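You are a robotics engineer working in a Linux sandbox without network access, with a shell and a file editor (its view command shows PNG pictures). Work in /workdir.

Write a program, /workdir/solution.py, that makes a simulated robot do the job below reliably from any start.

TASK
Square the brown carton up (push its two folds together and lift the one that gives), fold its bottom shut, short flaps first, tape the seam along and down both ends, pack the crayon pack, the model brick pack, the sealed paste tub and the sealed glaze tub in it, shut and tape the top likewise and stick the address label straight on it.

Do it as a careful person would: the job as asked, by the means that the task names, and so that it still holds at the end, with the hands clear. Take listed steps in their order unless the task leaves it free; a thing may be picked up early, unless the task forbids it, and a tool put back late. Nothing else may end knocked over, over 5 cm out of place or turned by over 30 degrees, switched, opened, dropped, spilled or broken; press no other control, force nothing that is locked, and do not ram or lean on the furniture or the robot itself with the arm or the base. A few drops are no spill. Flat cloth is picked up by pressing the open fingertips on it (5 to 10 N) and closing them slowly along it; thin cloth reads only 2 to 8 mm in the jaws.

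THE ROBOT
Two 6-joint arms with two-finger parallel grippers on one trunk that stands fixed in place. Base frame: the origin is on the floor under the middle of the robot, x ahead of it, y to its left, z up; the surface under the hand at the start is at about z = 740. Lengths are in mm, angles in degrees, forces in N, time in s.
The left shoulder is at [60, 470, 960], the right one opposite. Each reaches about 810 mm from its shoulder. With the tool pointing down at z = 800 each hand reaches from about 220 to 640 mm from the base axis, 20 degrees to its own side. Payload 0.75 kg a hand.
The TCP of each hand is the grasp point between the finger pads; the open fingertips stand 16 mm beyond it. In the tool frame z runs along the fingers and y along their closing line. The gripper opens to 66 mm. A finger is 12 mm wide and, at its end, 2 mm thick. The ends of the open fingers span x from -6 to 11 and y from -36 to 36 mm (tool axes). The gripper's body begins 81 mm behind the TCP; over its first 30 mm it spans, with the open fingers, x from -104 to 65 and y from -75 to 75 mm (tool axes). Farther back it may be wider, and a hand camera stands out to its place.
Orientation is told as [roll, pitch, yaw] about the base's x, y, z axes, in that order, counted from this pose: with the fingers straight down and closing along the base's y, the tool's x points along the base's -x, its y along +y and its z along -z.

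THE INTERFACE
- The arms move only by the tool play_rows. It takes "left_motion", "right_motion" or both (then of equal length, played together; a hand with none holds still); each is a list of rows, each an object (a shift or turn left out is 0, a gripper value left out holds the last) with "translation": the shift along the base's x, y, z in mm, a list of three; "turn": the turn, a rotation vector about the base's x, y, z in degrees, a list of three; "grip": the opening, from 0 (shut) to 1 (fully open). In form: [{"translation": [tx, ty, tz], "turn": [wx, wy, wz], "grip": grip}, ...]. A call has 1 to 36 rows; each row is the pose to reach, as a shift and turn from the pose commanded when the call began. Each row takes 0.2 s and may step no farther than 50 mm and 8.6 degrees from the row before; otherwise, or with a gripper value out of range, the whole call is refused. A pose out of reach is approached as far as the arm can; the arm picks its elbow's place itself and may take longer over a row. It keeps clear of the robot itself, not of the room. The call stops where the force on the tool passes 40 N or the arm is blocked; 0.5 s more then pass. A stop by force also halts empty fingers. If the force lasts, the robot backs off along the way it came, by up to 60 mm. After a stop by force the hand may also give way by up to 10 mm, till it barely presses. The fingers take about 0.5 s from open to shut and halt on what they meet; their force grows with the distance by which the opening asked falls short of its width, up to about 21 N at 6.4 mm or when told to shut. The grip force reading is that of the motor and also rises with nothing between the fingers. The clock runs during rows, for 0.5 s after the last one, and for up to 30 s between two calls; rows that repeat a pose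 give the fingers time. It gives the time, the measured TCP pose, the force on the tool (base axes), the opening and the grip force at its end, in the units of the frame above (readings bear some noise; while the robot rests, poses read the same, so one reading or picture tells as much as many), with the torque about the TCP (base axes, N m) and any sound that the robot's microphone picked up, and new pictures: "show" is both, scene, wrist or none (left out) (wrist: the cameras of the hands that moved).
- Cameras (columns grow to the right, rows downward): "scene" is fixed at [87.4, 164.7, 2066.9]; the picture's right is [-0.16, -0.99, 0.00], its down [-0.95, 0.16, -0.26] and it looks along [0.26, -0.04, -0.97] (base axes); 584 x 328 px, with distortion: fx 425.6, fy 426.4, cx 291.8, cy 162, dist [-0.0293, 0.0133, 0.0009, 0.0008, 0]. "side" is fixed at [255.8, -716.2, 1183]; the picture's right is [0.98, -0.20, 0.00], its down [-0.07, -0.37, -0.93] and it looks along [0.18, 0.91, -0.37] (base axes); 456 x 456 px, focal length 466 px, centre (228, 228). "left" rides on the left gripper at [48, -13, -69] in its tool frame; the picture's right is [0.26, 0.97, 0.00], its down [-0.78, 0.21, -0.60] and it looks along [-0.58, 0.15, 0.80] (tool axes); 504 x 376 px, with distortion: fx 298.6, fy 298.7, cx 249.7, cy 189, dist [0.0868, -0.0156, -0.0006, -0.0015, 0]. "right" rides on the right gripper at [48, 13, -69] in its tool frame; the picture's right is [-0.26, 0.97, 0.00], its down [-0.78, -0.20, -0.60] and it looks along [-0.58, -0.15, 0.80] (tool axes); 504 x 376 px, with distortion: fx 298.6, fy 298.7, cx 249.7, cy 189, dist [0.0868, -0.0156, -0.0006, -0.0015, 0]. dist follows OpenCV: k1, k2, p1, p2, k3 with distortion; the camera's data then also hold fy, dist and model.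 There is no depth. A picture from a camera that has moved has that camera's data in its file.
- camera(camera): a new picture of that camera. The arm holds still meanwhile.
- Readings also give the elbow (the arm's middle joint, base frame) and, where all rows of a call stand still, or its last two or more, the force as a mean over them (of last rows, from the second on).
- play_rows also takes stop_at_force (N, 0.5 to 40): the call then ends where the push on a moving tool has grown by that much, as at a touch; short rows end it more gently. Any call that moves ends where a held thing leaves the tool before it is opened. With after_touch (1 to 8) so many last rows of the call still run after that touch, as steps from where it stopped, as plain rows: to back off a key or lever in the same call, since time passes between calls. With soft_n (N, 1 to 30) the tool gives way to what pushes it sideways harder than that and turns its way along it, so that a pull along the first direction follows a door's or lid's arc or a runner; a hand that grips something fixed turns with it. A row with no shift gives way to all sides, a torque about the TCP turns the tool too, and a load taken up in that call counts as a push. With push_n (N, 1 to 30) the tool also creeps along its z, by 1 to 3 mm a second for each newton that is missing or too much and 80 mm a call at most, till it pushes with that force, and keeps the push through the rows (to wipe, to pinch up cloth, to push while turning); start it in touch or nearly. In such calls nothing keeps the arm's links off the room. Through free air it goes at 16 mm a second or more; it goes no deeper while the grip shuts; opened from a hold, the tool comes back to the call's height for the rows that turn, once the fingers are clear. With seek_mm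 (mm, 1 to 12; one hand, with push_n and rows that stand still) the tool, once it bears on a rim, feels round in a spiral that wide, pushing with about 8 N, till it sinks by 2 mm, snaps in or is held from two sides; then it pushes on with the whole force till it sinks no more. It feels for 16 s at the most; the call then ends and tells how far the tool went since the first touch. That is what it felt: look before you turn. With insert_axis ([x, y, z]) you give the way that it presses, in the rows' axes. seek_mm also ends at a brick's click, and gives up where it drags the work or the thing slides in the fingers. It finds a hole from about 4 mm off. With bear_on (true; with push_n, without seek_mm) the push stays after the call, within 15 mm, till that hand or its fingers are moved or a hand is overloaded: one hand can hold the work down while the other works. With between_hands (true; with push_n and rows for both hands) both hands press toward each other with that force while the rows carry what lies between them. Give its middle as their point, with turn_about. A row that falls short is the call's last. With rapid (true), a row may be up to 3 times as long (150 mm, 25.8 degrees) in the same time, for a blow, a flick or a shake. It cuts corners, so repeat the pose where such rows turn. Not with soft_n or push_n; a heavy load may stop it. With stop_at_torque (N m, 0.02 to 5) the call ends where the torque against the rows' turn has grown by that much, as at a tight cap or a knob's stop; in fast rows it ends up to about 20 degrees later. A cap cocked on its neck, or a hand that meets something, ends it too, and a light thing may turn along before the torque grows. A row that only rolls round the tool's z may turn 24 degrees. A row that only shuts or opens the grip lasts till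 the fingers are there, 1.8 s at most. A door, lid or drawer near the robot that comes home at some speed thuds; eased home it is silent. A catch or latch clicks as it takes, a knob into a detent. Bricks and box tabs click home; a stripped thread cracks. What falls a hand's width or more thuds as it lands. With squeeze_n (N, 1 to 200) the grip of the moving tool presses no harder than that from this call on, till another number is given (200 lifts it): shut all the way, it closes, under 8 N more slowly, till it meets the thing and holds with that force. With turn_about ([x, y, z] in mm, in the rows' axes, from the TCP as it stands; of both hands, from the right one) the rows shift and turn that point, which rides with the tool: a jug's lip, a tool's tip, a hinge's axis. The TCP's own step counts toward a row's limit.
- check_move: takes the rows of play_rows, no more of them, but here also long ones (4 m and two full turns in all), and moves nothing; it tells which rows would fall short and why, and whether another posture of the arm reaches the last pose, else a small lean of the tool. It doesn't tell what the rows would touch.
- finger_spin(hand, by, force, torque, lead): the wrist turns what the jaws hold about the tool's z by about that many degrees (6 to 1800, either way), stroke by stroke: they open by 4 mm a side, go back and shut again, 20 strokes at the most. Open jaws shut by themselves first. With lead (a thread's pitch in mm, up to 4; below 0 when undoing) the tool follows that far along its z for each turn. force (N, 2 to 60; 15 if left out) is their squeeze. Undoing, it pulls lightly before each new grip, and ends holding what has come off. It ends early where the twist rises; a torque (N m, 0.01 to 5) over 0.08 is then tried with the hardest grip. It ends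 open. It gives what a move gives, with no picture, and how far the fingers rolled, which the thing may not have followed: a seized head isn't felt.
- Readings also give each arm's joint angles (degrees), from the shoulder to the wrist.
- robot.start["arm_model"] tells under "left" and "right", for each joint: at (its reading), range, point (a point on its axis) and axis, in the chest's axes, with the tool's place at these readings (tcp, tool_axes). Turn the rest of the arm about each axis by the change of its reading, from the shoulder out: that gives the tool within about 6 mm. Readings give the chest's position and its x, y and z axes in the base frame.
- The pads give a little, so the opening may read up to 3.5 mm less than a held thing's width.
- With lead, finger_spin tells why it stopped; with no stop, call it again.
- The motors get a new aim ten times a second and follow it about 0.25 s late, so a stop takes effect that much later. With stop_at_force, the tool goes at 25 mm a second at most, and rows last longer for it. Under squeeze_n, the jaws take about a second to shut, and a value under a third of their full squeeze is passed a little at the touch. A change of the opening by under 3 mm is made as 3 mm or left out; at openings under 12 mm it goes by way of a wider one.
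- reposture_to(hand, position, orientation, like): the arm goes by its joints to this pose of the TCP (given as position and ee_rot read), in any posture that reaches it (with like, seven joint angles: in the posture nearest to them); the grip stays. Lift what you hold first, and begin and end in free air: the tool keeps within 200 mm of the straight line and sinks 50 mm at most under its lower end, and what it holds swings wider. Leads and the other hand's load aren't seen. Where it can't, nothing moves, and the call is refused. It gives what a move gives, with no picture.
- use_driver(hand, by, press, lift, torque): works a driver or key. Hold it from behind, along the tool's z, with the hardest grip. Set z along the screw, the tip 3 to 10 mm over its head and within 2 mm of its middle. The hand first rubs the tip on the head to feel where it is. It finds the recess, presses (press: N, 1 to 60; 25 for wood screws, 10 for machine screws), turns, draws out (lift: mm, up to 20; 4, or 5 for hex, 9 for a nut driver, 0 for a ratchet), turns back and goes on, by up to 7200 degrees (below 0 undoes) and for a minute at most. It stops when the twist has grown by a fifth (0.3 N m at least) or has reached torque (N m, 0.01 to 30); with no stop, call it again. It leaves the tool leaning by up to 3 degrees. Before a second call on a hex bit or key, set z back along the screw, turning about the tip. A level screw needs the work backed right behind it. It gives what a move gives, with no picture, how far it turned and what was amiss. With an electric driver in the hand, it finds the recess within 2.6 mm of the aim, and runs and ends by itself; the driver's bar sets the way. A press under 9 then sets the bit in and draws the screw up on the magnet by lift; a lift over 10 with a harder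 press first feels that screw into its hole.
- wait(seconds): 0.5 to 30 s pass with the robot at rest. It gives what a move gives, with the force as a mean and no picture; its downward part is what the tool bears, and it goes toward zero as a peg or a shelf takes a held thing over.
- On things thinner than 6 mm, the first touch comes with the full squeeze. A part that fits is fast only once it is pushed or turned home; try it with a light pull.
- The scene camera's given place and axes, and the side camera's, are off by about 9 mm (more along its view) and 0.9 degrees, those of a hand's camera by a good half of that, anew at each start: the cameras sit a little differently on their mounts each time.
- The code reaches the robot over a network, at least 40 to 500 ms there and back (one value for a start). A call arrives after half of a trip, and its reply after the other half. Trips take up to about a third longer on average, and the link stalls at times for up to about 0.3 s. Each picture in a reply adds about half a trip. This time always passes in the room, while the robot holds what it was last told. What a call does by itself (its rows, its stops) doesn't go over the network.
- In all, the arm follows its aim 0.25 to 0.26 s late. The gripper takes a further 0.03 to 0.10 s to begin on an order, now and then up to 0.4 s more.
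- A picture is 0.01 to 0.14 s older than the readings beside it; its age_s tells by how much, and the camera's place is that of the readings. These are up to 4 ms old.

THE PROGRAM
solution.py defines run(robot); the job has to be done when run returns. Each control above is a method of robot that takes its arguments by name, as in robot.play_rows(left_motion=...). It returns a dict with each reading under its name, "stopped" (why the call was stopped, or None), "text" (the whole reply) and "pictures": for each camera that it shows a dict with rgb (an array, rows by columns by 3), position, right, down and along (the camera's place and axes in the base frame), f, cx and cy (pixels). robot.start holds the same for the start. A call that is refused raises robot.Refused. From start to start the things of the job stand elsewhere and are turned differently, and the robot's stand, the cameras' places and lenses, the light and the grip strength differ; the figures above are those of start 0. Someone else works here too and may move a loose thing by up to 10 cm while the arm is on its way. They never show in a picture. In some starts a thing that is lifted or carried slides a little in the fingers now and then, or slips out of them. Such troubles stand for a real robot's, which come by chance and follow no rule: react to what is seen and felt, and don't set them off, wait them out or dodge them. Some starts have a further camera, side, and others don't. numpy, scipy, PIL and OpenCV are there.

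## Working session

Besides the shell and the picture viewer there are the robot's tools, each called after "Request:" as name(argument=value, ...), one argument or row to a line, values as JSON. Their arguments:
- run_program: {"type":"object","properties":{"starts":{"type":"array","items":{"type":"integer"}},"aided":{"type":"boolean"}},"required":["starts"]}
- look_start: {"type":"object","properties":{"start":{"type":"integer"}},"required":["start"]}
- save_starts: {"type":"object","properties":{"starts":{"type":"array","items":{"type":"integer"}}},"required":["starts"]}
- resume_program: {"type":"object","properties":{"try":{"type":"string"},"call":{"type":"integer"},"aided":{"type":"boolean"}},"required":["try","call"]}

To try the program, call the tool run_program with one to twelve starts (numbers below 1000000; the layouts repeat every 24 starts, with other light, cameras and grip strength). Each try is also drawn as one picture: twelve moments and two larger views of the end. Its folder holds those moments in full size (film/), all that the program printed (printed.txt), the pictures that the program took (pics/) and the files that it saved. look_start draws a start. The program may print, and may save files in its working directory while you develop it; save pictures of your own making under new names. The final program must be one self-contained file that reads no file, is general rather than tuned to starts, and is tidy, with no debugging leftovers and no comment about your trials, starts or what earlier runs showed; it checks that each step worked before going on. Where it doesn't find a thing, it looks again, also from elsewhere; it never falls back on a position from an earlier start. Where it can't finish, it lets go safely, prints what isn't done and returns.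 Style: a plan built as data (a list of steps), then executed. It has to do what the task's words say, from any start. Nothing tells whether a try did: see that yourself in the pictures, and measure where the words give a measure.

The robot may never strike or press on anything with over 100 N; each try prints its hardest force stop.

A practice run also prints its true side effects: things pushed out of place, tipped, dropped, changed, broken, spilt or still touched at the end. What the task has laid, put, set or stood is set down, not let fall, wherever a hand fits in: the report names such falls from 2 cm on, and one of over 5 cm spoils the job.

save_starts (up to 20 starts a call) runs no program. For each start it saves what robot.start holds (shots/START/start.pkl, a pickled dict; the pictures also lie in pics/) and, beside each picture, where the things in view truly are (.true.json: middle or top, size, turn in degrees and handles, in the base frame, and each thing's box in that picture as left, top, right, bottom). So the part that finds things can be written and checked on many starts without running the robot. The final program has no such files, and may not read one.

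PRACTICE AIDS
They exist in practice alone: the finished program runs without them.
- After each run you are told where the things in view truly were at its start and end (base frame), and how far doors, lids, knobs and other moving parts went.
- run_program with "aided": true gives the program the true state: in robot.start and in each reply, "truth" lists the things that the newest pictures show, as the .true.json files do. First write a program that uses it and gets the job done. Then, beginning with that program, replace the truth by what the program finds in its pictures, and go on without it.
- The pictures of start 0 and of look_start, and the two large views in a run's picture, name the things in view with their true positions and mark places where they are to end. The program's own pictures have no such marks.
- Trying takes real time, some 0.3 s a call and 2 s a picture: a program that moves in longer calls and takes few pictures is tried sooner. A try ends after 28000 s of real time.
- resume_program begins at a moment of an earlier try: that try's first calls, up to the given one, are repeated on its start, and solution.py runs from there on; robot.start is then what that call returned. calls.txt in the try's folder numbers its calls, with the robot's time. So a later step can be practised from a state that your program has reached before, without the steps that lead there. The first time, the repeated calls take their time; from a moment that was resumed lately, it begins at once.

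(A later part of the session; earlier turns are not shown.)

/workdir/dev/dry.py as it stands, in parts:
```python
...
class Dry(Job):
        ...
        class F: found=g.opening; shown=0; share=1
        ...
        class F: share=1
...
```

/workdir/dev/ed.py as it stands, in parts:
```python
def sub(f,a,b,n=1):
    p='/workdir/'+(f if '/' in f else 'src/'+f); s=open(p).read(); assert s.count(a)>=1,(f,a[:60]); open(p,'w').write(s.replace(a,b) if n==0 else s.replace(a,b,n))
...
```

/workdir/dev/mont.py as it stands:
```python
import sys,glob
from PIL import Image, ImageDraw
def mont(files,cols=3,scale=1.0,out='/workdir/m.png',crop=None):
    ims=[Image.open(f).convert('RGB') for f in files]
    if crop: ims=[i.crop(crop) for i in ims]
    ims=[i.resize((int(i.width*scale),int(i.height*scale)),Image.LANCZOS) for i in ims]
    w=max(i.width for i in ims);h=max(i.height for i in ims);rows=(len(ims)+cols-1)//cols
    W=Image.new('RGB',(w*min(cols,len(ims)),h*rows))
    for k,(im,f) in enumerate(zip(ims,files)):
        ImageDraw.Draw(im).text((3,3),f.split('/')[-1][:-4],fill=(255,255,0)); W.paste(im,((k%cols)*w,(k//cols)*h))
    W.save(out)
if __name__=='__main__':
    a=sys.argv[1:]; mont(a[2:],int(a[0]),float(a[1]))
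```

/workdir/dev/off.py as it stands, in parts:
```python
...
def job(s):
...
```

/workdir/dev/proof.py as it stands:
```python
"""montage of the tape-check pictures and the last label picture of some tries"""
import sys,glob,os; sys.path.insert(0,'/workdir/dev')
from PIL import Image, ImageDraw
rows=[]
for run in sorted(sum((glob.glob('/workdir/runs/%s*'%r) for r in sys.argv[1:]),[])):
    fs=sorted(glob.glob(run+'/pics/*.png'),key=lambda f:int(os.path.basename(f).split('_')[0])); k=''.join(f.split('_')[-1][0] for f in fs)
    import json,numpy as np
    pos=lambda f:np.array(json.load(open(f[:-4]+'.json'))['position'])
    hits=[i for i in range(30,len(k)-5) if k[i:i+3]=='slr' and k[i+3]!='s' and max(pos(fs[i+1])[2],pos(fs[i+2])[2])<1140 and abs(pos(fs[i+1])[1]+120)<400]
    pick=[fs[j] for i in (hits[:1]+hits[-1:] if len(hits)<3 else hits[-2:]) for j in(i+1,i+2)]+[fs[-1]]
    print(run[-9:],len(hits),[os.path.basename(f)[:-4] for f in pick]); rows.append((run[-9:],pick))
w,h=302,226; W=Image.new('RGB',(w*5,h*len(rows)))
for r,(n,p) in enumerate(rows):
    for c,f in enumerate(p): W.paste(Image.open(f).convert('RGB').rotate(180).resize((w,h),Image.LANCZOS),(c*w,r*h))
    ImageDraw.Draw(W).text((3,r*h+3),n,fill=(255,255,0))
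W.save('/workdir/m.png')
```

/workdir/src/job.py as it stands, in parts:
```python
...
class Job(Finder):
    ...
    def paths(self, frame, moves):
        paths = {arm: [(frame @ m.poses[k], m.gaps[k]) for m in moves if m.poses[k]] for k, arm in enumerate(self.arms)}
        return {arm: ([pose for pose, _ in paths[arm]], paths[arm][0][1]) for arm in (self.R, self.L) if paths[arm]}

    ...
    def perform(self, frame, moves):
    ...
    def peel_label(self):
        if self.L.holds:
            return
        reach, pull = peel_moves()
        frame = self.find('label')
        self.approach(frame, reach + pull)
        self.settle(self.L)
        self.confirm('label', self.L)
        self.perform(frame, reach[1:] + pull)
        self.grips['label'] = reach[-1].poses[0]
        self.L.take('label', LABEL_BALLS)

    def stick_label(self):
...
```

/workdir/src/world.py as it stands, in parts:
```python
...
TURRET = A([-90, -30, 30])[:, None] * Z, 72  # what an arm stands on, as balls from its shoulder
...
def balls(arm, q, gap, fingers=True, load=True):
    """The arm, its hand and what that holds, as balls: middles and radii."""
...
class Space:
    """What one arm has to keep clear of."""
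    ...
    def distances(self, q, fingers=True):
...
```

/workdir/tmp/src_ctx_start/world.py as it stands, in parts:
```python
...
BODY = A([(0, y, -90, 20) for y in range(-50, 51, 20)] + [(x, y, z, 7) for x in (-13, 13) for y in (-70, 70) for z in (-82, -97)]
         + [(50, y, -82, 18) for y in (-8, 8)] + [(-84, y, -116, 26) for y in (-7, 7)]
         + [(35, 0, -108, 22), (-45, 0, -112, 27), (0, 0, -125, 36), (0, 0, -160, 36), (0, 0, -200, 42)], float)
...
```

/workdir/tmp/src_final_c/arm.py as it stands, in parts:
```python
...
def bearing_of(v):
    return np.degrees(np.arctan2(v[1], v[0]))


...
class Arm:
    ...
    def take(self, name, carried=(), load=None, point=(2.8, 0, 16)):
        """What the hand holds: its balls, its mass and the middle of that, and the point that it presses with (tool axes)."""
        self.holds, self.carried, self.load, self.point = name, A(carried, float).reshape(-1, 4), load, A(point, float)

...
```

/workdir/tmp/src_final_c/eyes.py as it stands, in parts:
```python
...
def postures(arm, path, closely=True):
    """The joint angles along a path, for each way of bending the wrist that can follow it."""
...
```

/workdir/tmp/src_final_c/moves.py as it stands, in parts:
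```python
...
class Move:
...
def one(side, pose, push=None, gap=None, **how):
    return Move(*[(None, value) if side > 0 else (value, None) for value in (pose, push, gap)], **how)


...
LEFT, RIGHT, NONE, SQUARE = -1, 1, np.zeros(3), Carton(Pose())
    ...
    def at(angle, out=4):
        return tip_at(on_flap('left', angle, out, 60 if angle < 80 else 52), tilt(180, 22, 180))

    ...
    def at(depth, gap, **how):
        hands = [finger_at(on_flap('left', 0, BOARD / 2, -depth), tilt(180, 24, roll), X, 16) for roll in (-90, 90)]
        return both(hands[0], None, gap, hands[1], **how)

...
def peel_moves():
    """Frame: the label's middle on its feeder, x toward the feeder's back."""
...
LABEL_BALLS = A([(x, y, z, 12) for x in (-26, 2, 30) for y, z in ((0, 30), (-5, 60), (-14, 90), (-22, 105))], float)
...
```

```bash
cd /workdir; grep -n "def peel_moves" -A12 src/moves.py; cat > tmp/tpeel.py <<'E'
import sys; sys.path.insert(0,'/workdir/dev')
from dry import *
import world
for s in range(24):
    b=off.job(s); F=b.places['label']; reach,pull=peel_moves()
    path,gap=b.paths(F,reach+pull)[b.L]
    out=[]
    for t in postures(b.L,path,False):
        sp=Space(b.L,[ROOM['bench']])
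        d=A([sp.distances(q,False) for q in t])
        P,r=balls(b.L,t[d[:,1].argmin()],0,False); k=(np.linalg.norm(P[:-10,None]-(b.L.shoulder+TURRET[0]),axis=2).min(1)-r[:-10]).argmin()
        out.append('J5 %4.0f J3 %3.0f room %2.0f bench %s own %s ball %s'%(t[0,4],t[:,2].max(),min(map(room,t)),d[:,0].round().astype(int),d[:,1].round().astype(int),BODY[k].astype(int)))
    print(s,F.p.round(),'%.0f'%bearing_of(F.R[:,0]),out[0] if out else None, len(out))
E
python3 tmp/tpeel.py
```

```text
246:def peel_moves():
247-    """Frame: the label's middle on its feeder, x toward the feeder's back."""
248-    def at(inward, z=0, tip=75):
249-        return tip_at([inward - 57, 0, z], tilt(0, tip, 90))
250-
251-    reach = [one(LEFT, at(-45, 70), gap=30), one(LEFT, at(-30, 3)), one(LEFT, at(-8), settle=True), one(LEFT, at(17), speed=25, settle=True), one(LEFT, at(17), gap=0, hold=4)]
252-    return reach, [one(LEFT, at(0, 6), speed=15), one(LEFT, at(-30, 15), speed=20), one(LEFT, at(-100, 60), speed=40), one(LEFT, at(-100, 150, 65), speed=40)]
253-
254-
255-LABEL_BALLS = A([(x, y, z, 12) for x in (-26, 2, 30) for y, z in ((0, 30), (-5, 60), (-14, 90), (-22, 105))], float)
256-LABEL_SIDE = 34
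257-
258-
0 [533. 363. 815.] -11 J5  -66 J3 168 room 10 bench [ 74  31  49  72  72  59  38  54 125] own [ 61  76  98 123 123 106  77   6  35] ball [   0    0 -200   42] 1
1 [523. 240. 815.] 8 J5   67 J3 133 room 31 bench [ 70  22  39  62  62  49  30  52 120] own [202 208 217 230 230 221 208 186 196] ball [   0    0 -200   42] 2
2 [629. 277. 815.] 9 J5   56 J3 126 room 26 bench [136 120 141 164 164 150 123  88 191] own [244 254 263 270 270 265 254 213 226] ball [   0    0 -200   42] 2
3 [625. 312. 815.] -21 J5  -55 J3 148 room 30 bench [145 131 150 173 173 159 134  98 198] own [165 179 201 226 226 209 180 111 132] ball [   0    0 -200   42] 2
4 [612. 302. 815.] 17 J5   63 J3 122 room 26 bench [130 113 133 156 156 142 116  85 184] own [250 258 264 270 270 266 257 230 241] ball [   0    0 -200   42] 2
5 [495. 271. 815.] -0 J5   65 J3 151 room 27 bench [ 64   1  12  33  33  22  12  23 108] own [121 129 142 159 159 148 130  97 111] ball [   0    0 -200   42] 2
6 [571. 242. 815.] 18 J5   70 J3 112 room 24 bench [101  76  95 118 118 104  80  64 154] own [264 269 272 274 274 272 269 259 266] ball [   0    0 -200   42] 2
7 [577. 241. 815.] -23 J5  -54 J3 153 room 25 bench [111  88 106 129 129 115  92  71 162] own [141 156 178 203 203 186 156  86 109] ball [   0    0 -200   42] 1
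8 [494. 319. 815.] -11 J5   69 J3 169 room  9 bench [ 64   4  16  37  37  26  14  25 109] own [ 46  60  80 104 104  88  60  -2  26] ball [   0    0 -200   42] 2
9 [592. 307. 815.] 18 J5   61 J3 124 room 28 bench [116  95 115 138 138 124  99  74 169] own [239 246 256 262 262 257 246 220 230] ball [   0    0 -200   42] 2
10 [630. 291. 815.] -2 J5   56 J3 139 room 25 bench [133 117 138 163 163 147 121  86 190] own [195 208 228 250 250 235 209 149 167] ball [   0    0 -200   42] 2
11 [523. 280. 815.] 13 J5   68 J3 133 room 31 bench [ 72  26  43  66  66  53  33  53 122] own [194 199 208 219 219 211 199 181 191] ball [   0    0 -200   42] 2
12 [575. 241. 815.] -31 J5  -56 J3 151 room 27 bench [124 103 121 142 142 129 107  83 173] own [144 158 179 204 204 187 158  91 113] ball [   0    0 -200   42] 2
13 [492. 232. 815.] -6 J5   65 J3 149 room 29 bench [ 64   1  11  32  32  21  12  21 107] own [130 139 153 170 170 159 139 102 117] ball [   0    0 -200   42] 2
14 [497. 281. 815.] -11 J5   66 J3 163 room 15 bench [ 65   5  18  39  39  28  15  28 109] own [ 73  85 104 127 127 111  86  31  53] ball [   0    0 -200   42] 2
15 [618. 281. 815.] -4 J5   56 J3 141 room 24 bench [124 106 127 151 151 136 110  79 181] own [188 201 220 242 242 227 201 142 160] ball [   0    0 -200   42] 2
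16 [520. 325. 815.] -18 J5  -66 J3 168 room 10 bench [ 73  29  45  68  68  55  36  53 123] own [ 58  73  95 120 120 103  74   3  32] ball [   0    0 -200   42] 1
17 [528. 253. 815.] 1 J5   64 J3 142 room 32 bench [ 70  23  41  64  64  51  31  52 122] own [161 169 183 200 200 188 170 134 148] ball [   0    0 -200   42] 2
18 [528. 230. 815.] -4 J5   63 J3 144 room 32 bench [ 70  23  41  64  64  50  31  52 121] own [159 169 183 201 201 189 169 128 143] ball [   0    0 -200   42] 2
19 [626. 292. 815.] -8 J5  -53 J3 144 room 30 bench [132 116 136 161 161 145 119  85 188] own [179 193 213 237 237 221 193 127 148] ball [   0    0 -200   42] 2
20 [629. 245. 815.] 0 J5   54 J3 130 room 26 bench [132 116 137 162 162 146 120  85 190] own [231 242 259 268 268 261 242 191 207] ball [   0    0 -200   42] 2
21 [632. 270. 815.] -18 J5  -50 J3 144 room 29 bench [146 132 152 176 176 161 135  99 200] own [182 197 219 244 244 227 197 127 148] ball [   0    0 -200   42] 1
22 [529. 245. 815.] 0 J5   63 J3 142 room 32 bench [ 71  24  41  65  65  51  32  52 122] own [164 172 186 203 203 191 173 136 150] ball [   0    0 -200   42] 2
23 [529. 245. 815.] 0 J5   63 J3 142 room 32 bench [ 71  24  41  65  65  51  32  52 122] own [164 172 186 203 203 191 173 136 150] ball [   0    0 -200   42] 2
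```

```bash
cd /workdir; for f in runs/*/log.txt; do awk -v f=$f '/^[0-9]+ [a-z_]+/{st=$2} /STOP|TEXT|REFUSED/{ if(st=="peel_label"||st=="stick_label") print f,st,substr($0,1,120)}' $f; done | tail; grep -l peel_label runs/*/log.txt | wc -l
python3 - <<'E'
import sys; sys.path.insert(0,'/workdir/dev')
from ed import *
sub('moves.py',"one(LEFT, at(-100, 60), speed=40)","one(LEFT, at(-88, 66, 71), speed=40)")
sub('job.py',"""        self.perform(frame, reach[1:] + pull)
        self.grips['label'] = reach[-1].poses[0]
        self.L.take('label', LABEL_BALLS)
""","""        self.perform(frame, reach[1:])
        self.grips['label'] = reach[-1].poses[0]
        self.L.take('label', LABEL_BALLS)
        self.perform(frame, pull)
""")
E
python3 tmp/tpeel.py | grep -E "^(0|8|16) "; python3 dev/build.py; cp solution.py tmp/final_d.py; python3 -m pyflakes solution.py 2>/dev/null | head; wc -l solution.py
```

```text
runs/086_start22/log.txt peel_label     STOP 1128 stopped in row 5 (left hand): the force on the tool passed its limit at 40 N (the readings are from after 
runs/102_start103/log.txt peel_label     TEXT 1074 taken
runs/102_start103/log.txt peel_label     TEXT 1077 taken
runs/102_start103/log.txt peel_label     TEXT 1083 taken
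runs/102_start103/log.txt stick_label     TEXT 1097 taken
runs/102_start103/log.txt stick_label     TEXT 1098 taken
runs/102_start103/log.txt stick_label     TEXT 1105 taken
28
0 [533. 363. 815.] -11 J5  -66 J3 165 room 13 bench [ 74  31  49  72  72  59  38  75 125] own [ 61  76  98 123 123 106  77  24  35] ball [   0    0 -200   42] 1
8 [494. 319. 815.] -11 J5   69 J3 167 room 11 bench [ 64   4  16  37  37  26  14  38 109] own [ 46  60  80 104 104  88  60  14  26] ball [   0    0 -200   42] 2
16 [520. 325. 815.] -18 J5  -66 J3 166 room 12 bench [ 73  29  45  68  68  55  36  70 123] own [ 58  73  95 120 120 103  74  21  32] ball [   0    0 -200   42] 1
2349 lines
2349 solution.py
```

Request:
run_program(
  starts=[1007,1019,1020,1021,1022,1040],
)

```text
start 1007: the program ran to its end; ended at 2408 s after 1148 calls; force stops 0; side effects: none; picture: runs/132_start1007/film.png
truly, at the start (base frame, mm): crayon pack middle [305.0, 290.0, 758.0], turned -90.0 degrees; brown carton inside top [350.0, -10.0, 818.0], turned -90.0 degrees; model brick pack middle [395.0, 200.0, 765.0], turned -90.0 degrees; sealed paste tub middle [395.0, 310.0, 768.0], turned -90.0 degrees; sealed glaze tub middle [305.0, 182.0, 767.0], turned -90.0 degrees; address label middle [529.0, 245.0, 815.0], turned -90.0 degrees; order parts board middle [350.0, 250.0, 744.0], turned -90.0 degrees; label feeder middle [555.0, 245.0, 777.0], turned -90.0 degrees; brown carton left bottom flap middle [310.0, 25.0, 748.0], turned to 0.0 degrees (shut 90.0, open 0.0); brown carton front bottom flap middle [306.0, -10.0, 742.0], turned to 0.0 degrees (shut 90.0, open 0.0); brown carton back bottom flap middle [306.0, -160.0, 751.0], turned to 0.0 degrees (shut 90.0, open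 0.0); brown carton left wall middle [395.0, 25.0, 748.0], turned to 2.0 degrees (shut 90.0, open 0.0); brown carton back wall middle [395.0, -160.0, 751.0], turned to 178.0 degrees (shut 90.0, open 0.0); brown carton right bottom flap middle [310.0, -195.0, 744.0], turned to -0.0 degrees (shut 90.0, open 0.0); brown carton right wall middle [395.0, -195.0, 744.0], turned to 2.0 degrees (shut 90.0, open 0.0); brown carton left top flap middle [480.0, 25.0, 748.0], turned to 0.0 degrees (shut 90.0, open 0.0)
truly, at the end (base frame, mm): brown carton middle [492.0, -95.0, 792.0], turned -68.0 degrees; crayon pack middle [398.0, -78.0, 757.0], turned 111.0 degrees; brown carton inside top [421.0, -124.0, 748.0], turned -68.0 degrees; model brick pack middle [458.0, -133.0, 763.0], turned 24.0 degrees; sealed paste tub middle [385.0, -163.0, 765.0], turned 128.0 degrees; sealed glaze tub middle [454.0, -84.0, 765.0], turned 96.0 degrees; address label middle [390.0, -143.0, 845.0], turned -158.0 degrees; red tape gun middle [419.0, -397.0, 769.0], turned -2.0 degrees; brown carton right top flap middle [448.0, -195.0, 836.0], turned to 95.4 degrees (shut 90.0, open 0.0); order parts board middle [350.0, 250.0, 744.0], turned -90.0 degrees; brown carton back top flap middle [387.0, -143.0, 843.0], turned to 90.1 degrees (shut 90.0, open 0.0); brown carton right wall middle [464.0, -230.0, 792.0], turned to 87.8 degrees (shut 90.0, open 0.0); brown carton back wall middle [352.0, -157.0, 792.0], turned to 92.2 degrees (shut 90.0, open 0.0); folded t-shirt middle [420.0, -663.0, 771.0], turned -89.0 degrees; folded t-shirt middle [428.0, -658.0, 750.0], turned -91.0 degrees; brown carton right bottom flap middle [448.0, -195.0, 745.0], turned to 89.7 degrees (shut 90.0,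 open 0.0)
truly, parts that move: brown carton left bottom flap turns from 90 (shut) to 0 (open) degrees: 0 at the start, 0 to 149.1 on the way, 89.7 at the end; brown carton front bottom flap turns from 90 (shut) to 0 (open) degrees: 0 at the start, -0.2 to 90.4 on the way, 90 at the end; brown carton back bottom flap turns from 90 (shut) to 0 (open) degrees: 0 at the start, -3 to 90.5 on the way, 90 at the end; brown carton left wall turns from 90 (shut) to 0 (open) degrees: 2 at the start, 2 to 133.7 on the way, 87.8 at the end; brown carton back wall turns from 90 (shut) to 0 (open) degrees: 178 at the start, 46.3 to 178 on the way, 92.2 at the end; brown carton right bottom flap turns from 90 (shut) to 0 (open) degrees: -0 at the start, -0 to 159.5 on the way, 89.7 at the end; brown carton right wall turns from 90 (shut) to 0 (open) degrees: 2 at the start, 2 to 133.7 on the way, 87.8 at the end; brown carton left top flap turns from 90 (shut) to 0 (open) degrees: 0 at the start, 0 to 156.3 on the way, 94 at the end
pack: stopped in row 8 (left hand): the held thing left the tool; the commanded pose is now the measured one
The carton is packed, taped and labelled.

start 1019: the program ran to its end; ended at 2381 s after 1084 calls; force stops 0; side effects: none; picture: runs/132_start1019/film.png
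truly, at the start (base frame, mm): crayon pack middle [312.0, 319.0, 758.0], turned -107.0 degrees; brown carton inside top [303.0, -26.0, 818.0], turned -92.0 degrees; model brick pack middle [371.0, 206.0, 765.0], turned -107.0 degrees; sealed paste tub middle [404.0, 311.0, 768.0], turned -107.0 degrees; sealed glaze tub middle [280.0, 216.0, 767.0], turned -107.0 degrees; address label middle [523.0, 280.0, 815.0], turned -77.0 degrees; label feeder middle [548.0, 286.0, 777.0], turned -77.0 degrees; order parts board middle [343.0, 267.0, 744.0], turned -107.0 degrees; brown carton left wall middle [349.0, 7.0, 748.0], turned to 2.0 degrees (shut 90.0, open 0.0); brown carton back wall middle [341.0, -178.0, 751.0], turned to 178.0 degrees (shut 90.0, open 0.0); brown carton left top flap middle [433.0, 4.0, 748.0], turned to 0.0 degrees (shut 90.0, open 0.0); brown carton front top flap middle [436.0, -32.0, 742.0], turned to 0.0 degrees (shut 90.0, open 0.0); brown carton left bottom flap middle [264.0, 10.0, 748.0], turned to 0.0 degrees (shut 90.0, open 0.0); brown carton front bottom flap middle [258.0, -25.0, 742.0], turned to 0.0 degrees (shut 90.0, open 0.0); brown carton back top flap middle [430.0, -181.0, 751.0], turned to 0.0 degrees (shut 90.0, open 0.0); brown carton back bottom flap middle [252.0, -174.0, 751.0], turned to 0.0 degrees (shut 90.0, open 0.0)
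truly, at the end (base frame, mm): brown carton middle [486.0, -87.0, 792.0], turned -68.0 degrees; crayon pack middle [391.0, -71.0, 757.0], turned 111.0 degrees; brown carton inside top [415.0, -116.0, 748.0], turned -68.0 degrees; model brick pack middle [453.0, -127.0, 763.0], turned 24.0 degrees; sealed paste tub middle [385.0, -155.0, 766.0], turned 113.0 degrees; sealed glaze tub middle [451.0, -76.0, 765.0], turned 121.0 degrees; address label middle [386.0, -133.0, 845.0], turned -158.0 degrees; red tape gun middle [473.0, -407.0, 769.0], turned 8.0 degrees; order parts board middle [343.0, 267.0, 744.0], turned -107.0 degrees; brown carton right top flap middle [443.0, -187.0, 836.0], turned to 95.4 degrees (shut 90.0, open 0.0); brown carton right wall middle [458.0, -222.0, 792.0], turned to 87.8 degrees (shut 90.0, open 0.0); brown carton back top flap middle [382.0, -136.0, 843.0], turned to 90.1 degrees (shut 90.0, open 0.0); brown carton back wall middle [346.0, -150.0, 792.0], turned to 92.2 degrees (shut 90.0, open 0.0); folded t-shirt middle [420.0, -663.0, 771.0], turned -89.0 degrees; folded t-shirt middle [428.0, -658.0, 750.0], turned -91.0 degrees; label feeder middle [548.0, 286.0, 777.0], turned -77.0 degrees
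truly, parts that move: brown carton left wall turns from 90 (shut) to 0 (open) degrees: 2 at the start, 2 to 135 on the way, 87.8 at the end; brown carton back wall turns from 90 (shut) to 0 (open) degrees: 178 at the start, 45 to 178 on the way, 92.2 at the end; brown carton left top flap turns from 90 (shut) to 0 (open) degrees: 0 at the start, 0 to 158.3 on the way, 95.5 at the end; brown carton front top flap turns from 90 (shut) to 0 (open) degrees: 0 at the start, -112.6 to 90.5 on the way, 90.3 at the end; brown carton left bottom flap turns from 90 (shut) to 0 (open) degrees: 0 at the start, -0.2 to 157.3 on the way, 89.7 at the end; brown carton front bottom flap turns from 90 (shut) to 0 (open) degrees: 0 at the start, -6.8 to 90.5 on the way, 90 at the end; brown carton back top flap turns from 90 (shut) to 0 (open) degrees: 0 at the start, -115.6 to 90.5 on the way, 90.1 at the end; brown carton back bottom flap turns from 90 (shut) to 0 (open) degrees: 0 at the start, -2.6 to 90.5 on the way, 90 at the end
The carton is packed, taped and labelled.

start 1020: the program ran to its end; ended at 2431 s after 1221 calls; force stops 0; side effects: none; picture: runs/132_start1020/film.png
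truly, at the start (base frame, mm): brown carton middle [446.0, -30.0, 742.0], turned -75.0 degrees; crayon pack middle [318.0, 276.0, 758.0], turned -92.0 degrees; brown carton inside top [403.0, -41.0, 818.0], turned -75.0 degrees; model brick pack middle [405.0, 183.0, 765.0], turned -92.0 degrees; sealed paste tub middle [408.0, 293.0, 768.0], turned -92.0 degrees; sealed glaze tub middle [315.0, 168.0, 767.0], turned -92.0 degrees; address label middle [575.0, 241.0, 815.0], turned -121.0 degrees; order parts board middle [362.0, 234.0, 744.0], turned -92.0 degrees; brown carton left bottom flap middle [355.0, -17.0, 748.0], turned to 0.0 degrees (shut 90.0, open 0.0); label feeder middle [597.0, 227.0, 777.0], turned -121.0 degrees; brown carton front bottom flap middle [360.0, -52.0, 742.0], turned to 0.0 degrees (shut 90.0, open 0.0); brown carton left wall middle [437.0, 4.0, 748.0], turned to 2.0 degrees (shut 90.0, open 0.0); brown carton left top flap middle [519.0, 26.0, 748.0], turned to 0.0 degrees (shut 90.0, open 0.0); brown carton back bottom flap middle [398.0, -197.0, 751.0], turned to 0.0 degrees (shut 90.0, open 0.0); brown carton front top flap middle [532.0, -7.0, 742.0], turned to 0.0 degrees (shut 90.0, open 0.0); brown carton back wall middle [484.0, -175.0, 751.0], turned to 178.0 degrees (shut 90.0, open 0.0)
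truly, at the end (base frame, mm): brown carton middle [483.0, -88.0, 792.0], turned -67.0 degrees; crayon pack middle [388.0, -72.0, 757.0], turned 112.0 degrees; brown carton inside top [412.0, -118.0, 748.0], turned -67.0 degrees; model brick pack middle [452.0, -128.0, 763.0], turned 25.0 degrees; sealed paste tub middle [382.0, -156.0, 765.0], turned 138.0 degrees; sealed glaze tub middle [446.0, -79.0, 765.0], turned -12.0 degrees; address label middle [380.0, -138.0, 845.0], turned -157.0 degrees; brown carton right top flap middle [440.0, -189.0, 836.0], turned to 94.8 degrees (shut 90.0, open 0.0); brown carton back top flap middle [379.0, -138.0, 843.0], turned to 90.0 degrees (shut 90.0, open 0.0); brown carton right wall middle [456.0, -224.0, 792.0], turned to 87.6 degrees (shut 90.0, open 0.0); order parts board middle [362.0, 234.0, 744.0], turned -92.0 degrees; red tape gun middle [497.0, -350.0, 769.0], turned -10.0 degrees; brown carton back wall middle [343.0, -153.0, 792.0], turned to 92.4 degrees (shut 90.0, open 0.0); folded t-shirt middle [470.0, -663.0, 771.0], turned -89.0 degrees; brown carton front top flap middle [447.0, -103.0, 843.0], turned to 90.2 degrees (shut 90.0, open 0.0); folded t-shirt middle [478.0, -658.0, 750.0], turned -91.0 degrees
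truly, parts that move: brown carton left bottom flap turns from 90 (shut) to 0 (open) degrees: 0 at the start, 0 to 153.9 on the way, 89.7 at the end; brown carton front bottom flap turns from 90 (shut) to 0 (open) degrees: 0 at the start, -7 to 90.3 on the way, 90 at the end; brown carton left wall turns from 90 (shut) to 0 (open) degrees: 2 at the start, 2 to 135 on the way, 87.6 at the end; brown carton left top flap turns from 90 (shut) to 0 (open) degrees: 0 at the start, 0 to 157.8 on the way, 91.2 at the end; brown carton back bottom flap turns from 90 (shut) to 0 (open) degrees: 0 at the start, -2.9 to 90.4 on the way, 90 at the end; brown carton front top flap turns from 90 (shut) to 0 (open) degrees: 0 at the start, -114 to 90.4 on the way, 90.2 at the end; brown carton back wall turns from 90 (shut) to 0 (open) degrees: 178 at the start, 45 to 178 on the way, 92.4 at the end; brown carton back top flap turns from 90 (shut) to 0 (open) degrees: 0 at the start, -115.8 to 90.4 on the way, 90 at the end
fetch_gun: stopped in row 21 (right hand): the held thing left the tool; the commanded pose is now the measured one
The carton is packed, taped and labelled.

start 1021: the program ran to its end; ended at 2249 s after 1112 calls; force stops 0; side effects: none; picture: runs/132_start1021/film.png
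truly, at the start (base frame, mm): crayon pack middle [298.0, 272.0, 758.0], turned -89.0 degrees; brown carton inside top [304.0, -44.0, 818.0], turned -65.0 degrees; model brick pack middle [389.0, 183.0, 765.0], turned -89.0 degrees; sealed paste tub middle [388.0, 293.0, 768.0], turned -89.0 degrees; sealed glaze tub middle [300.0, 164.0, 767.0], turned -89.0 degrees; address label middle [494.0, 231.0, 815.0], turned -96.0 degrees; label feeder middle [520.0, 228.0, 777.0], turned -96.0 degrees; order parts board middle [344.0, 232.0, 744.0], turned -89.0 degrees; brown carton left bottom flap middle [253.0, -29.0, 748.0], turned to 0.0 degrees (shut 90.0, open 0.0); brown carton left wall middle [330.0, 7.0, 748.0], turned to 2.0 degrees (shut 90.0, open 0.0); brown carton front bottom flap middle [264.0, -62.0, 742.0], turned to 0.0 degrees (shut 90.0, open 0.0); brown carton left top flap middle [407.0, 42.0, 748.0], turned to 0.0 degrees (shut 90.0, open 0.0); brown carton front top flap middle [426.0, 12.0, 742.0], turned to 0.0 degrees (shut 90.0, open 0.0); brown carton back bottom flap middle [327.0, -198.0, 751.0], turned to 0.0 degrees (shut 90.0, open 0.0); brown carton back wall middle [408.0, -161.0, 751.0], turned to 178.0 degrees (shut 90.0, open 0.0); brown carton right bottom flap middle [345.0, -229.0, 744.0], turned to -0.0 degrees (shut 90.0, open 0.0)
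truly, at the end (base frame, mm): brown carton middle [488.0, -94.0, 792.0], turned -68.0 degrees; crayon pack middle [392.0, -75.0, 757.0], turned 111.0 degrees; brown carton inside top [417.0, -123.0, 748.0], turned -68.0 degrees; model brick pack middle [457.0, -136.0, 763.0], turned 24.0 degrees; sealed paste tub middle [386.0, -162.0, 766.0], turned 128.0 degrees; sealed glaze tub middle [453.0, -81.0, 765.0], turned -8.0 degrees; address label middle [384.0, -142.0, 845.0], turned -158.0 degrees; red tape gun middle [455.0, -411.0, 769.0], turned 5.0 degrees; brown carton right top flap middle [445.0, -195.0, 834.0], turned to 97.9 degrees (shut 90.0, open 0.0); order parts board middle [344.0, 232.0, 744.0], turned -89.0 degrees; brown carton back top flap middle [384.0, -143.0, 843.0], turned to 90.1 degrees (shut 90.0, open 0.0); brown carton right wall middle [461.0, -230.0, 792.0], turned to 87.7 degrees (shut 90.0, open 0.0); brown carton back wall middle [348.0, -158.0, 792.0], turned to 92.3 degrees (shut 90.0, open 0.0); folded t-shirt middle [420.0, -663.0, 771.0], turned -89.0 degrees; folded t-shirt middle [429.0, -658.0, 750.0], turned -91.0 degrees; label feeder middle [520.0, 228.0, 777.0], turned -96.0 degrees
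truly, parts that move: brown carton left bottom flap turns from 90 (shut) to 0 (open) degrees: 0 at the start, 0 to 150 on the way, 89.7 at the end; brown carton left wall turns from 90 (shut) to 0 (open) degrees: 2 at the start, 2 to 135 on the way, 87.7 at the end; brown carton front bottom flap turns from 90 (shut) to 0 (open) degrees: 0 at the start, -0.5 to 90.4 on the way, 90 at the end; brown carton left top flap turns from 90 (shut) to 0 (open) degrees: 0 at the start, 0 to 159.4 on the way, 96 at the end; brown carton front top flap turns from 90 (shut) to 0 (open) degrees: 0 at the start, -114.9 to 90.5 on the way, 90.4 at the end; brown carton back bottom flap turns from 90 (shut) to 0 (open) degrees: 0 at the start, -2.8 to 90.5 on the way, 90 at the end; brown carton back wall turns from 90 (shut) to 0 (open) degrees: 178 at the start, 45 to 178 on the way, 92.3 at the end; brown carton right bottom flap turns from 90 (shut) to 0 (open) degrees: -0 at the start, -0 to 159.2 on the way, 89.7 at the end
The carton is packed, taped and labelled.

start 1022: the program ran to its end; ended at 2209 s after 1123 calls; force stops 0; side effects: none; picture: runs/132_start1022/film.png
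truly, at the start (base frame, mm): crayon pack middle [298.0, 387.0, 758.0], turned -101.0 degrees; brown carton inside top [380.0, -49.0, 818.0], turned -83.0 degrees; model brick pack middle [368.0, 281.0, 765.0], turned -101.0 degrees; sealed paste tub middle [390.0, 388.0, 768.0], turned -101.0 degrees; sealed glaze tub middle [277.0, 281.0, 767.0], turned -101.0 degrees; address label middle [497.0, 281.0, 815.0], turned -101.0 degrees; order parts board middle [334.0, 339.0, 744.0], turned -101.0 degrees; brown carton left bottom flap middle [335.0, -19.0, 748.0], turned to 0.0 degrees (shut 90.0, open 0.0); brown carton front bottom flap middle [336.0, -54.0, 742.0], turned to 0.0 degrees (shut 90.0, open 0.0); brown carton left wall middle [420.0, -8.0, 748.0], turned to 2.0 degrees (shut 90.0, open 0.0); label feeder middle [522.0, 277.0, 777.0], turned -101.0 degrees; brown carton back bottom flap middle [355.0, -203.0, 751.0], turned to 0.0 degrees (shut 90.0, open 0.0); brown carton left top flap middle [504.0, 3.0, 748.0], turned to 0.0 degrees (shut 90.0, open 0.0); brown carton back wall middle [443.0, -192.0, 751.0], turned to 178.0 degrees (shut 90.0, open 0.0); brown carton front top flap middle [512.0, -32.0, 742.0], turned to 0.0 degrees (shut 90.0, open 0.0); brown carton right bottom flap middle [363.0, -237.0, 744.0], turned to -0.0 degrees (shut 90.0, open 0.0)
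truly, at the end (base frame, mm): brown carton middle [482.0, -95.0, 792.0], turned -68.0 degrees; crayon pack middle [388.0, -77.0, 757.0], turned 112.0 degrees; brown carton inside top [411.0, -124.0, 748.0], turned -68.0 degrees; model brick pack middle [451.0, -136.0, 763.0], turned 25.0 degrees; sealed paste tub middle [383.0, -164.0, 766.0], turned 117.0 degrees; sealed glaze tub middle [446.0, -85.0, 765.0], turned -97.0 degrees; address label middle [382.0, -141.0, 845.0], turned -157.0 degrees; order parts board middle [334.0, 338.0, 744.0], turned -101.0 degrees; red tape gun middle [431.0, -414.0, 769.0], turned -1.0 degrees; brown carton right top flap middle [439.0, -196.0, 835.0], turned to 95.7 degrees (shut 90.0, open 0.0); brown carton back top flap middle [378.0, -145.0, 843.0], turned to 90.0 degrees (shut 90.0, open 0.0); brown carton right wall middle [455.0, -231.0, 792.0], turned to 87.6 degrees (shut 90.0, open 0.0); brown carton back wall middle [342.0, -159.0, 792.0], turned to 92.4 degrees (shut 90.0, open 0.0); folded t-shirt middle [420.0, -663.0, 771.0], turned -89.0 degrees; label feeder middle [522.0, 277.0, 777.0], turned -101.0 degrees; folded t-shirt middle [428.0, -658.0, 750.0], turned -91.0 degrees
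truly, parts that move: brown carton left bottom flap turns from 90 (shut) to 0 (open) degrees: 0 at the start, 0 to 155.2 on the way, 89.7 at the end; brown carton front bottom flap turns from 90 (shut) to 0 (open) degrees: 0 at the start, -6.9 to 90.4 on the way, 90 at the end; brown carton left wall turns from 90 (shut) to 0 (open) degrees: 2 at the start, 2 to 135 on the way, 87.6 at the end; brown carton back bottom flap turns from 90 (shut) to 0 (open) degrees: 0 at the start, -2.8 to 90.5 on the way, 90 at the end; brown carton left top flap turns from 90 (shut) to 0 (open) degrees: 0 at the start, -0.2 to 156.2 on the way, 93.8 at the end; brown carton back wall turns from 90 (shut) to 0 (open) degrees: 178 at the start, 45 to 178 on the way, 92.4 at the end; brown carton front top flap turns from 90 (shut) to 0 (open) degrees: 0 at the start, -113.6 to 90.5 on the way, 90.3 at the end; brown carton right bottom flap turns from 90 (shut) to 0 (open) degrees: -0 at the start, -0.1 to 158.5 on the way, 89.7 at the end
The carton is packed, taped and labelled.

start 1040: the program ran to its end; ended at 2177 s after 1073 calls; force stops 0; side effects: none; picture: runs/132_start1040/film.png
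truly, at the start (base frame, mm): crayon pack middle [298.0, 351.0, 758.0], turned -93.0 degrees; brown carton inside top [392.0, -46.0, 818.0], turned -65.0 degrees; model brick pack middle [384.0, 257.0, 765.0], turned -93.0 degrees; sealed paste tub middle [389.0, 367.0, 768.0], turned -93.0 degrees; sealed glaze tub middle [294.0, 243.0, 767.0], turned -93.0 degrees; address label middle [499.0, 319.0, 815.0], turned -101.0 degrees; brown carton left bottom flap middle [341.0, -31.0, 748.0], turned to 0.0 degrees (shut 90.0, open 0.0); brown carton front bottom flap middle [352.0, -64.0, 742.0], turned to 0.0 degrees (shut 90.0, open 0.0); brown carton left wall middle [418.0, 5.0, 748.0], turned to 2.0 degrees (shut 90.0, open 0.0); brown carton back bottom flap middle [415.0, -201.0, 751.0], turned to 0.0 degrees (shut 90.0, open 0.0); brown carton left top flap middle [496.0, 40.0, 748.0], turned to 0.0 degrees (shut 90.0, open 0.0); order parts board middle [342.0, 309.0, 744.0], turned -93.0 degrees; brown carton back wall middle [495.0, -164.0, 751.0], turned to 178.0 degrees (shut 90.0, open 0.0); label feeder middle [524.0, 314.0, 777.0], turned -101.0 degrees; brown carton front top flap middle [514.0, 10.0, 742.0], turned to 0.0 degrees (shut 90.0, open 0.0); brown carton right bottom flap middle [433.0, -231.0, 744.0], turned to -0.0 degrees (shut 90.0, open 0.0)
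truly, at the end (base frame, mm): brown carton middle [497.0, -100.0, 792.0], turned -69.0 degrees; crayon pack middle [401.0, -80.0, 757.0], turned 111.0 degrees; brown carton inside top [425.0, -127.0, 748.0], turned -69.0 degrees; model brick pack middle [462.0, -137.0, 763.0], turned 23.0 degrees; sealed paste tub middle [393.0, -165.0, 766.0], turned 123.0 degrees; sealed glaze tub middle [461.0, -86.0, 765.0], turned -46.0 degrees; address label middle [396.0, -141.0, 845.0], turned -159.0 degrees; red tape gun middle [385.0, -420.0, 769.0], turned -6.0 degrees; order parts board middle [342.0, 309.0, 744.0], turned -93.0 degrees; brown carton right top flap middle [451.0, -199.0, 838.0], turned to 92.2 degrees (shut 90.0, open 0.0); brown carton back top flap middle [391.0, -145.0, 843.0], turned to 90.0 degrees (shut 90.0, open 0.0); brown carton right wall middle [466.0, -234.0, 792.0], turned to 88.0 degrees (shut 90.0, open 0.0); label feeder middle [524.0, 314.0, 777.0], turned -101.0 degrees; brown carton back wall middle [355.0, -159.0, 792.0], turned to 92.0 degrees (shut 90.0, open 0.0); folded t-shirt middle [420.0, -663.0, 771.0], turned -89.0 degrees; folded t-shirt middle [428.0, -658.0, 750.0], turned -91.0 degrees
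truly, parts that move: brown carton left bottom flap turns from 90 (shut) to 0 (open) degrees: 0 at the start, 0 to 154.9 on the way, 89.7 at the end; brown carton front bottom flap turns from 90 (shut) to 0 (open) degrees: 0 at the start, -0.5 to 90.4 on the way, 90 at the end; brown carton left wall turns from 90 (shut) to 0 (open) degrees: 2 at the start, 2 to 135 on the way, 88 at the end; brown carton back bottom flap turns from 90 (shut) to 0 (open) degrees: 0 at the start, -2.9 to 90.5 on the way, 90 at the end; brown carton left top flap turns from 90 (shut) to 0 (open) degrees: 0 at the start, 0 to 154.3 on the way, 93 at the end; brown carton back wall turns from 90 (shut) to 0 (open) degrees: 178 at the start, 45 to 178 on the way, 92 at the end; brown carton front top flap turns from 90 (shut) to 0 (open) degrees: 0 at the start, -115.2 to 90.5 on the way, 90.3 at the end; brown carton right bottom flap turns from 90 (shut) to 0 (open) degrees: -0 at the start, -0 to 162.7 on the way, 89.7 at the end
The carton is packed, taped and labelled.
```

```bash
cd /workdir; python3 dev/proof.py 132_
```

```text
start1007 2 ['508_left', '511_right', '1109_left', '1112_right', '1195_right']
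start1019 2 ['487_left', '490_right', '1054_left', '1057_right', '1136_right']
start1020 2 ['625_left', '628_right', '1187_left', '1190_right', '1271_right']
start1021 2 ['505_left', '508_right', '1073_left', '1076_right', '1158_right']
start1022 2 ['517_left', '520_right', '1085_left', '1088_right', '1172_right']
start1040 2 ['506_left', '509_right', '1037_left', '1040_right', '1122_right']
```

View /workdir/m.png

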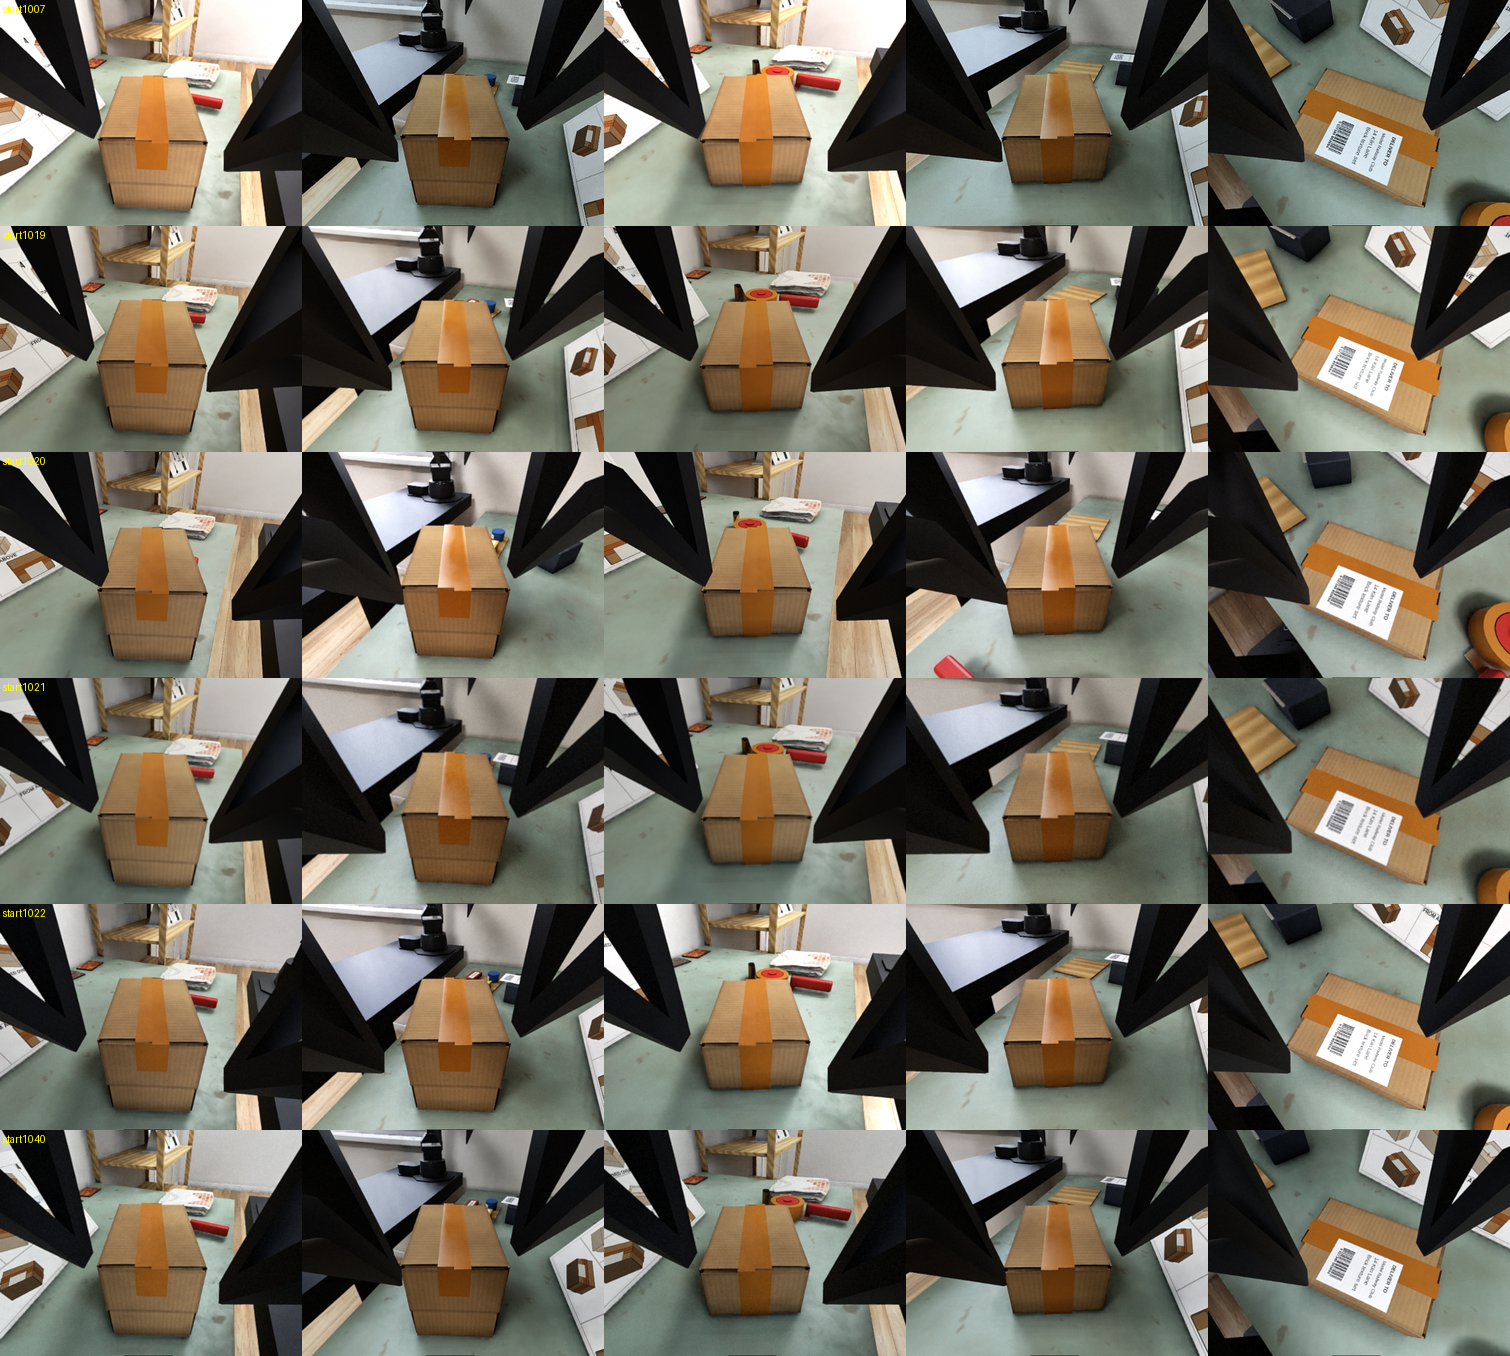

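```bash
cd /workdir; F=$(ls runs/132_start1020/pics/*.png | awk -F/ '{split($NF,a,"_"); if(a[1]>=415 && a[1]<=560) print a[1]" "$0}' | sort -n | cut -d' ' -f2); echo $F | sed 's/runs.132_start1020.pics.//g'; python3 dev/mont.py 5 0.6 $(echo $F | tr ' ' '\n' | head -20)
```

```text
428_right.png 431_right.png 435_left.png 438_right.png 439_scene.png 468_left.png 473_right.png 474_scene.png 509_right.png 510_left.png 511_scene.png 514_right.png 517_right.png 522_right.png 531_left.png 536_left.png
```

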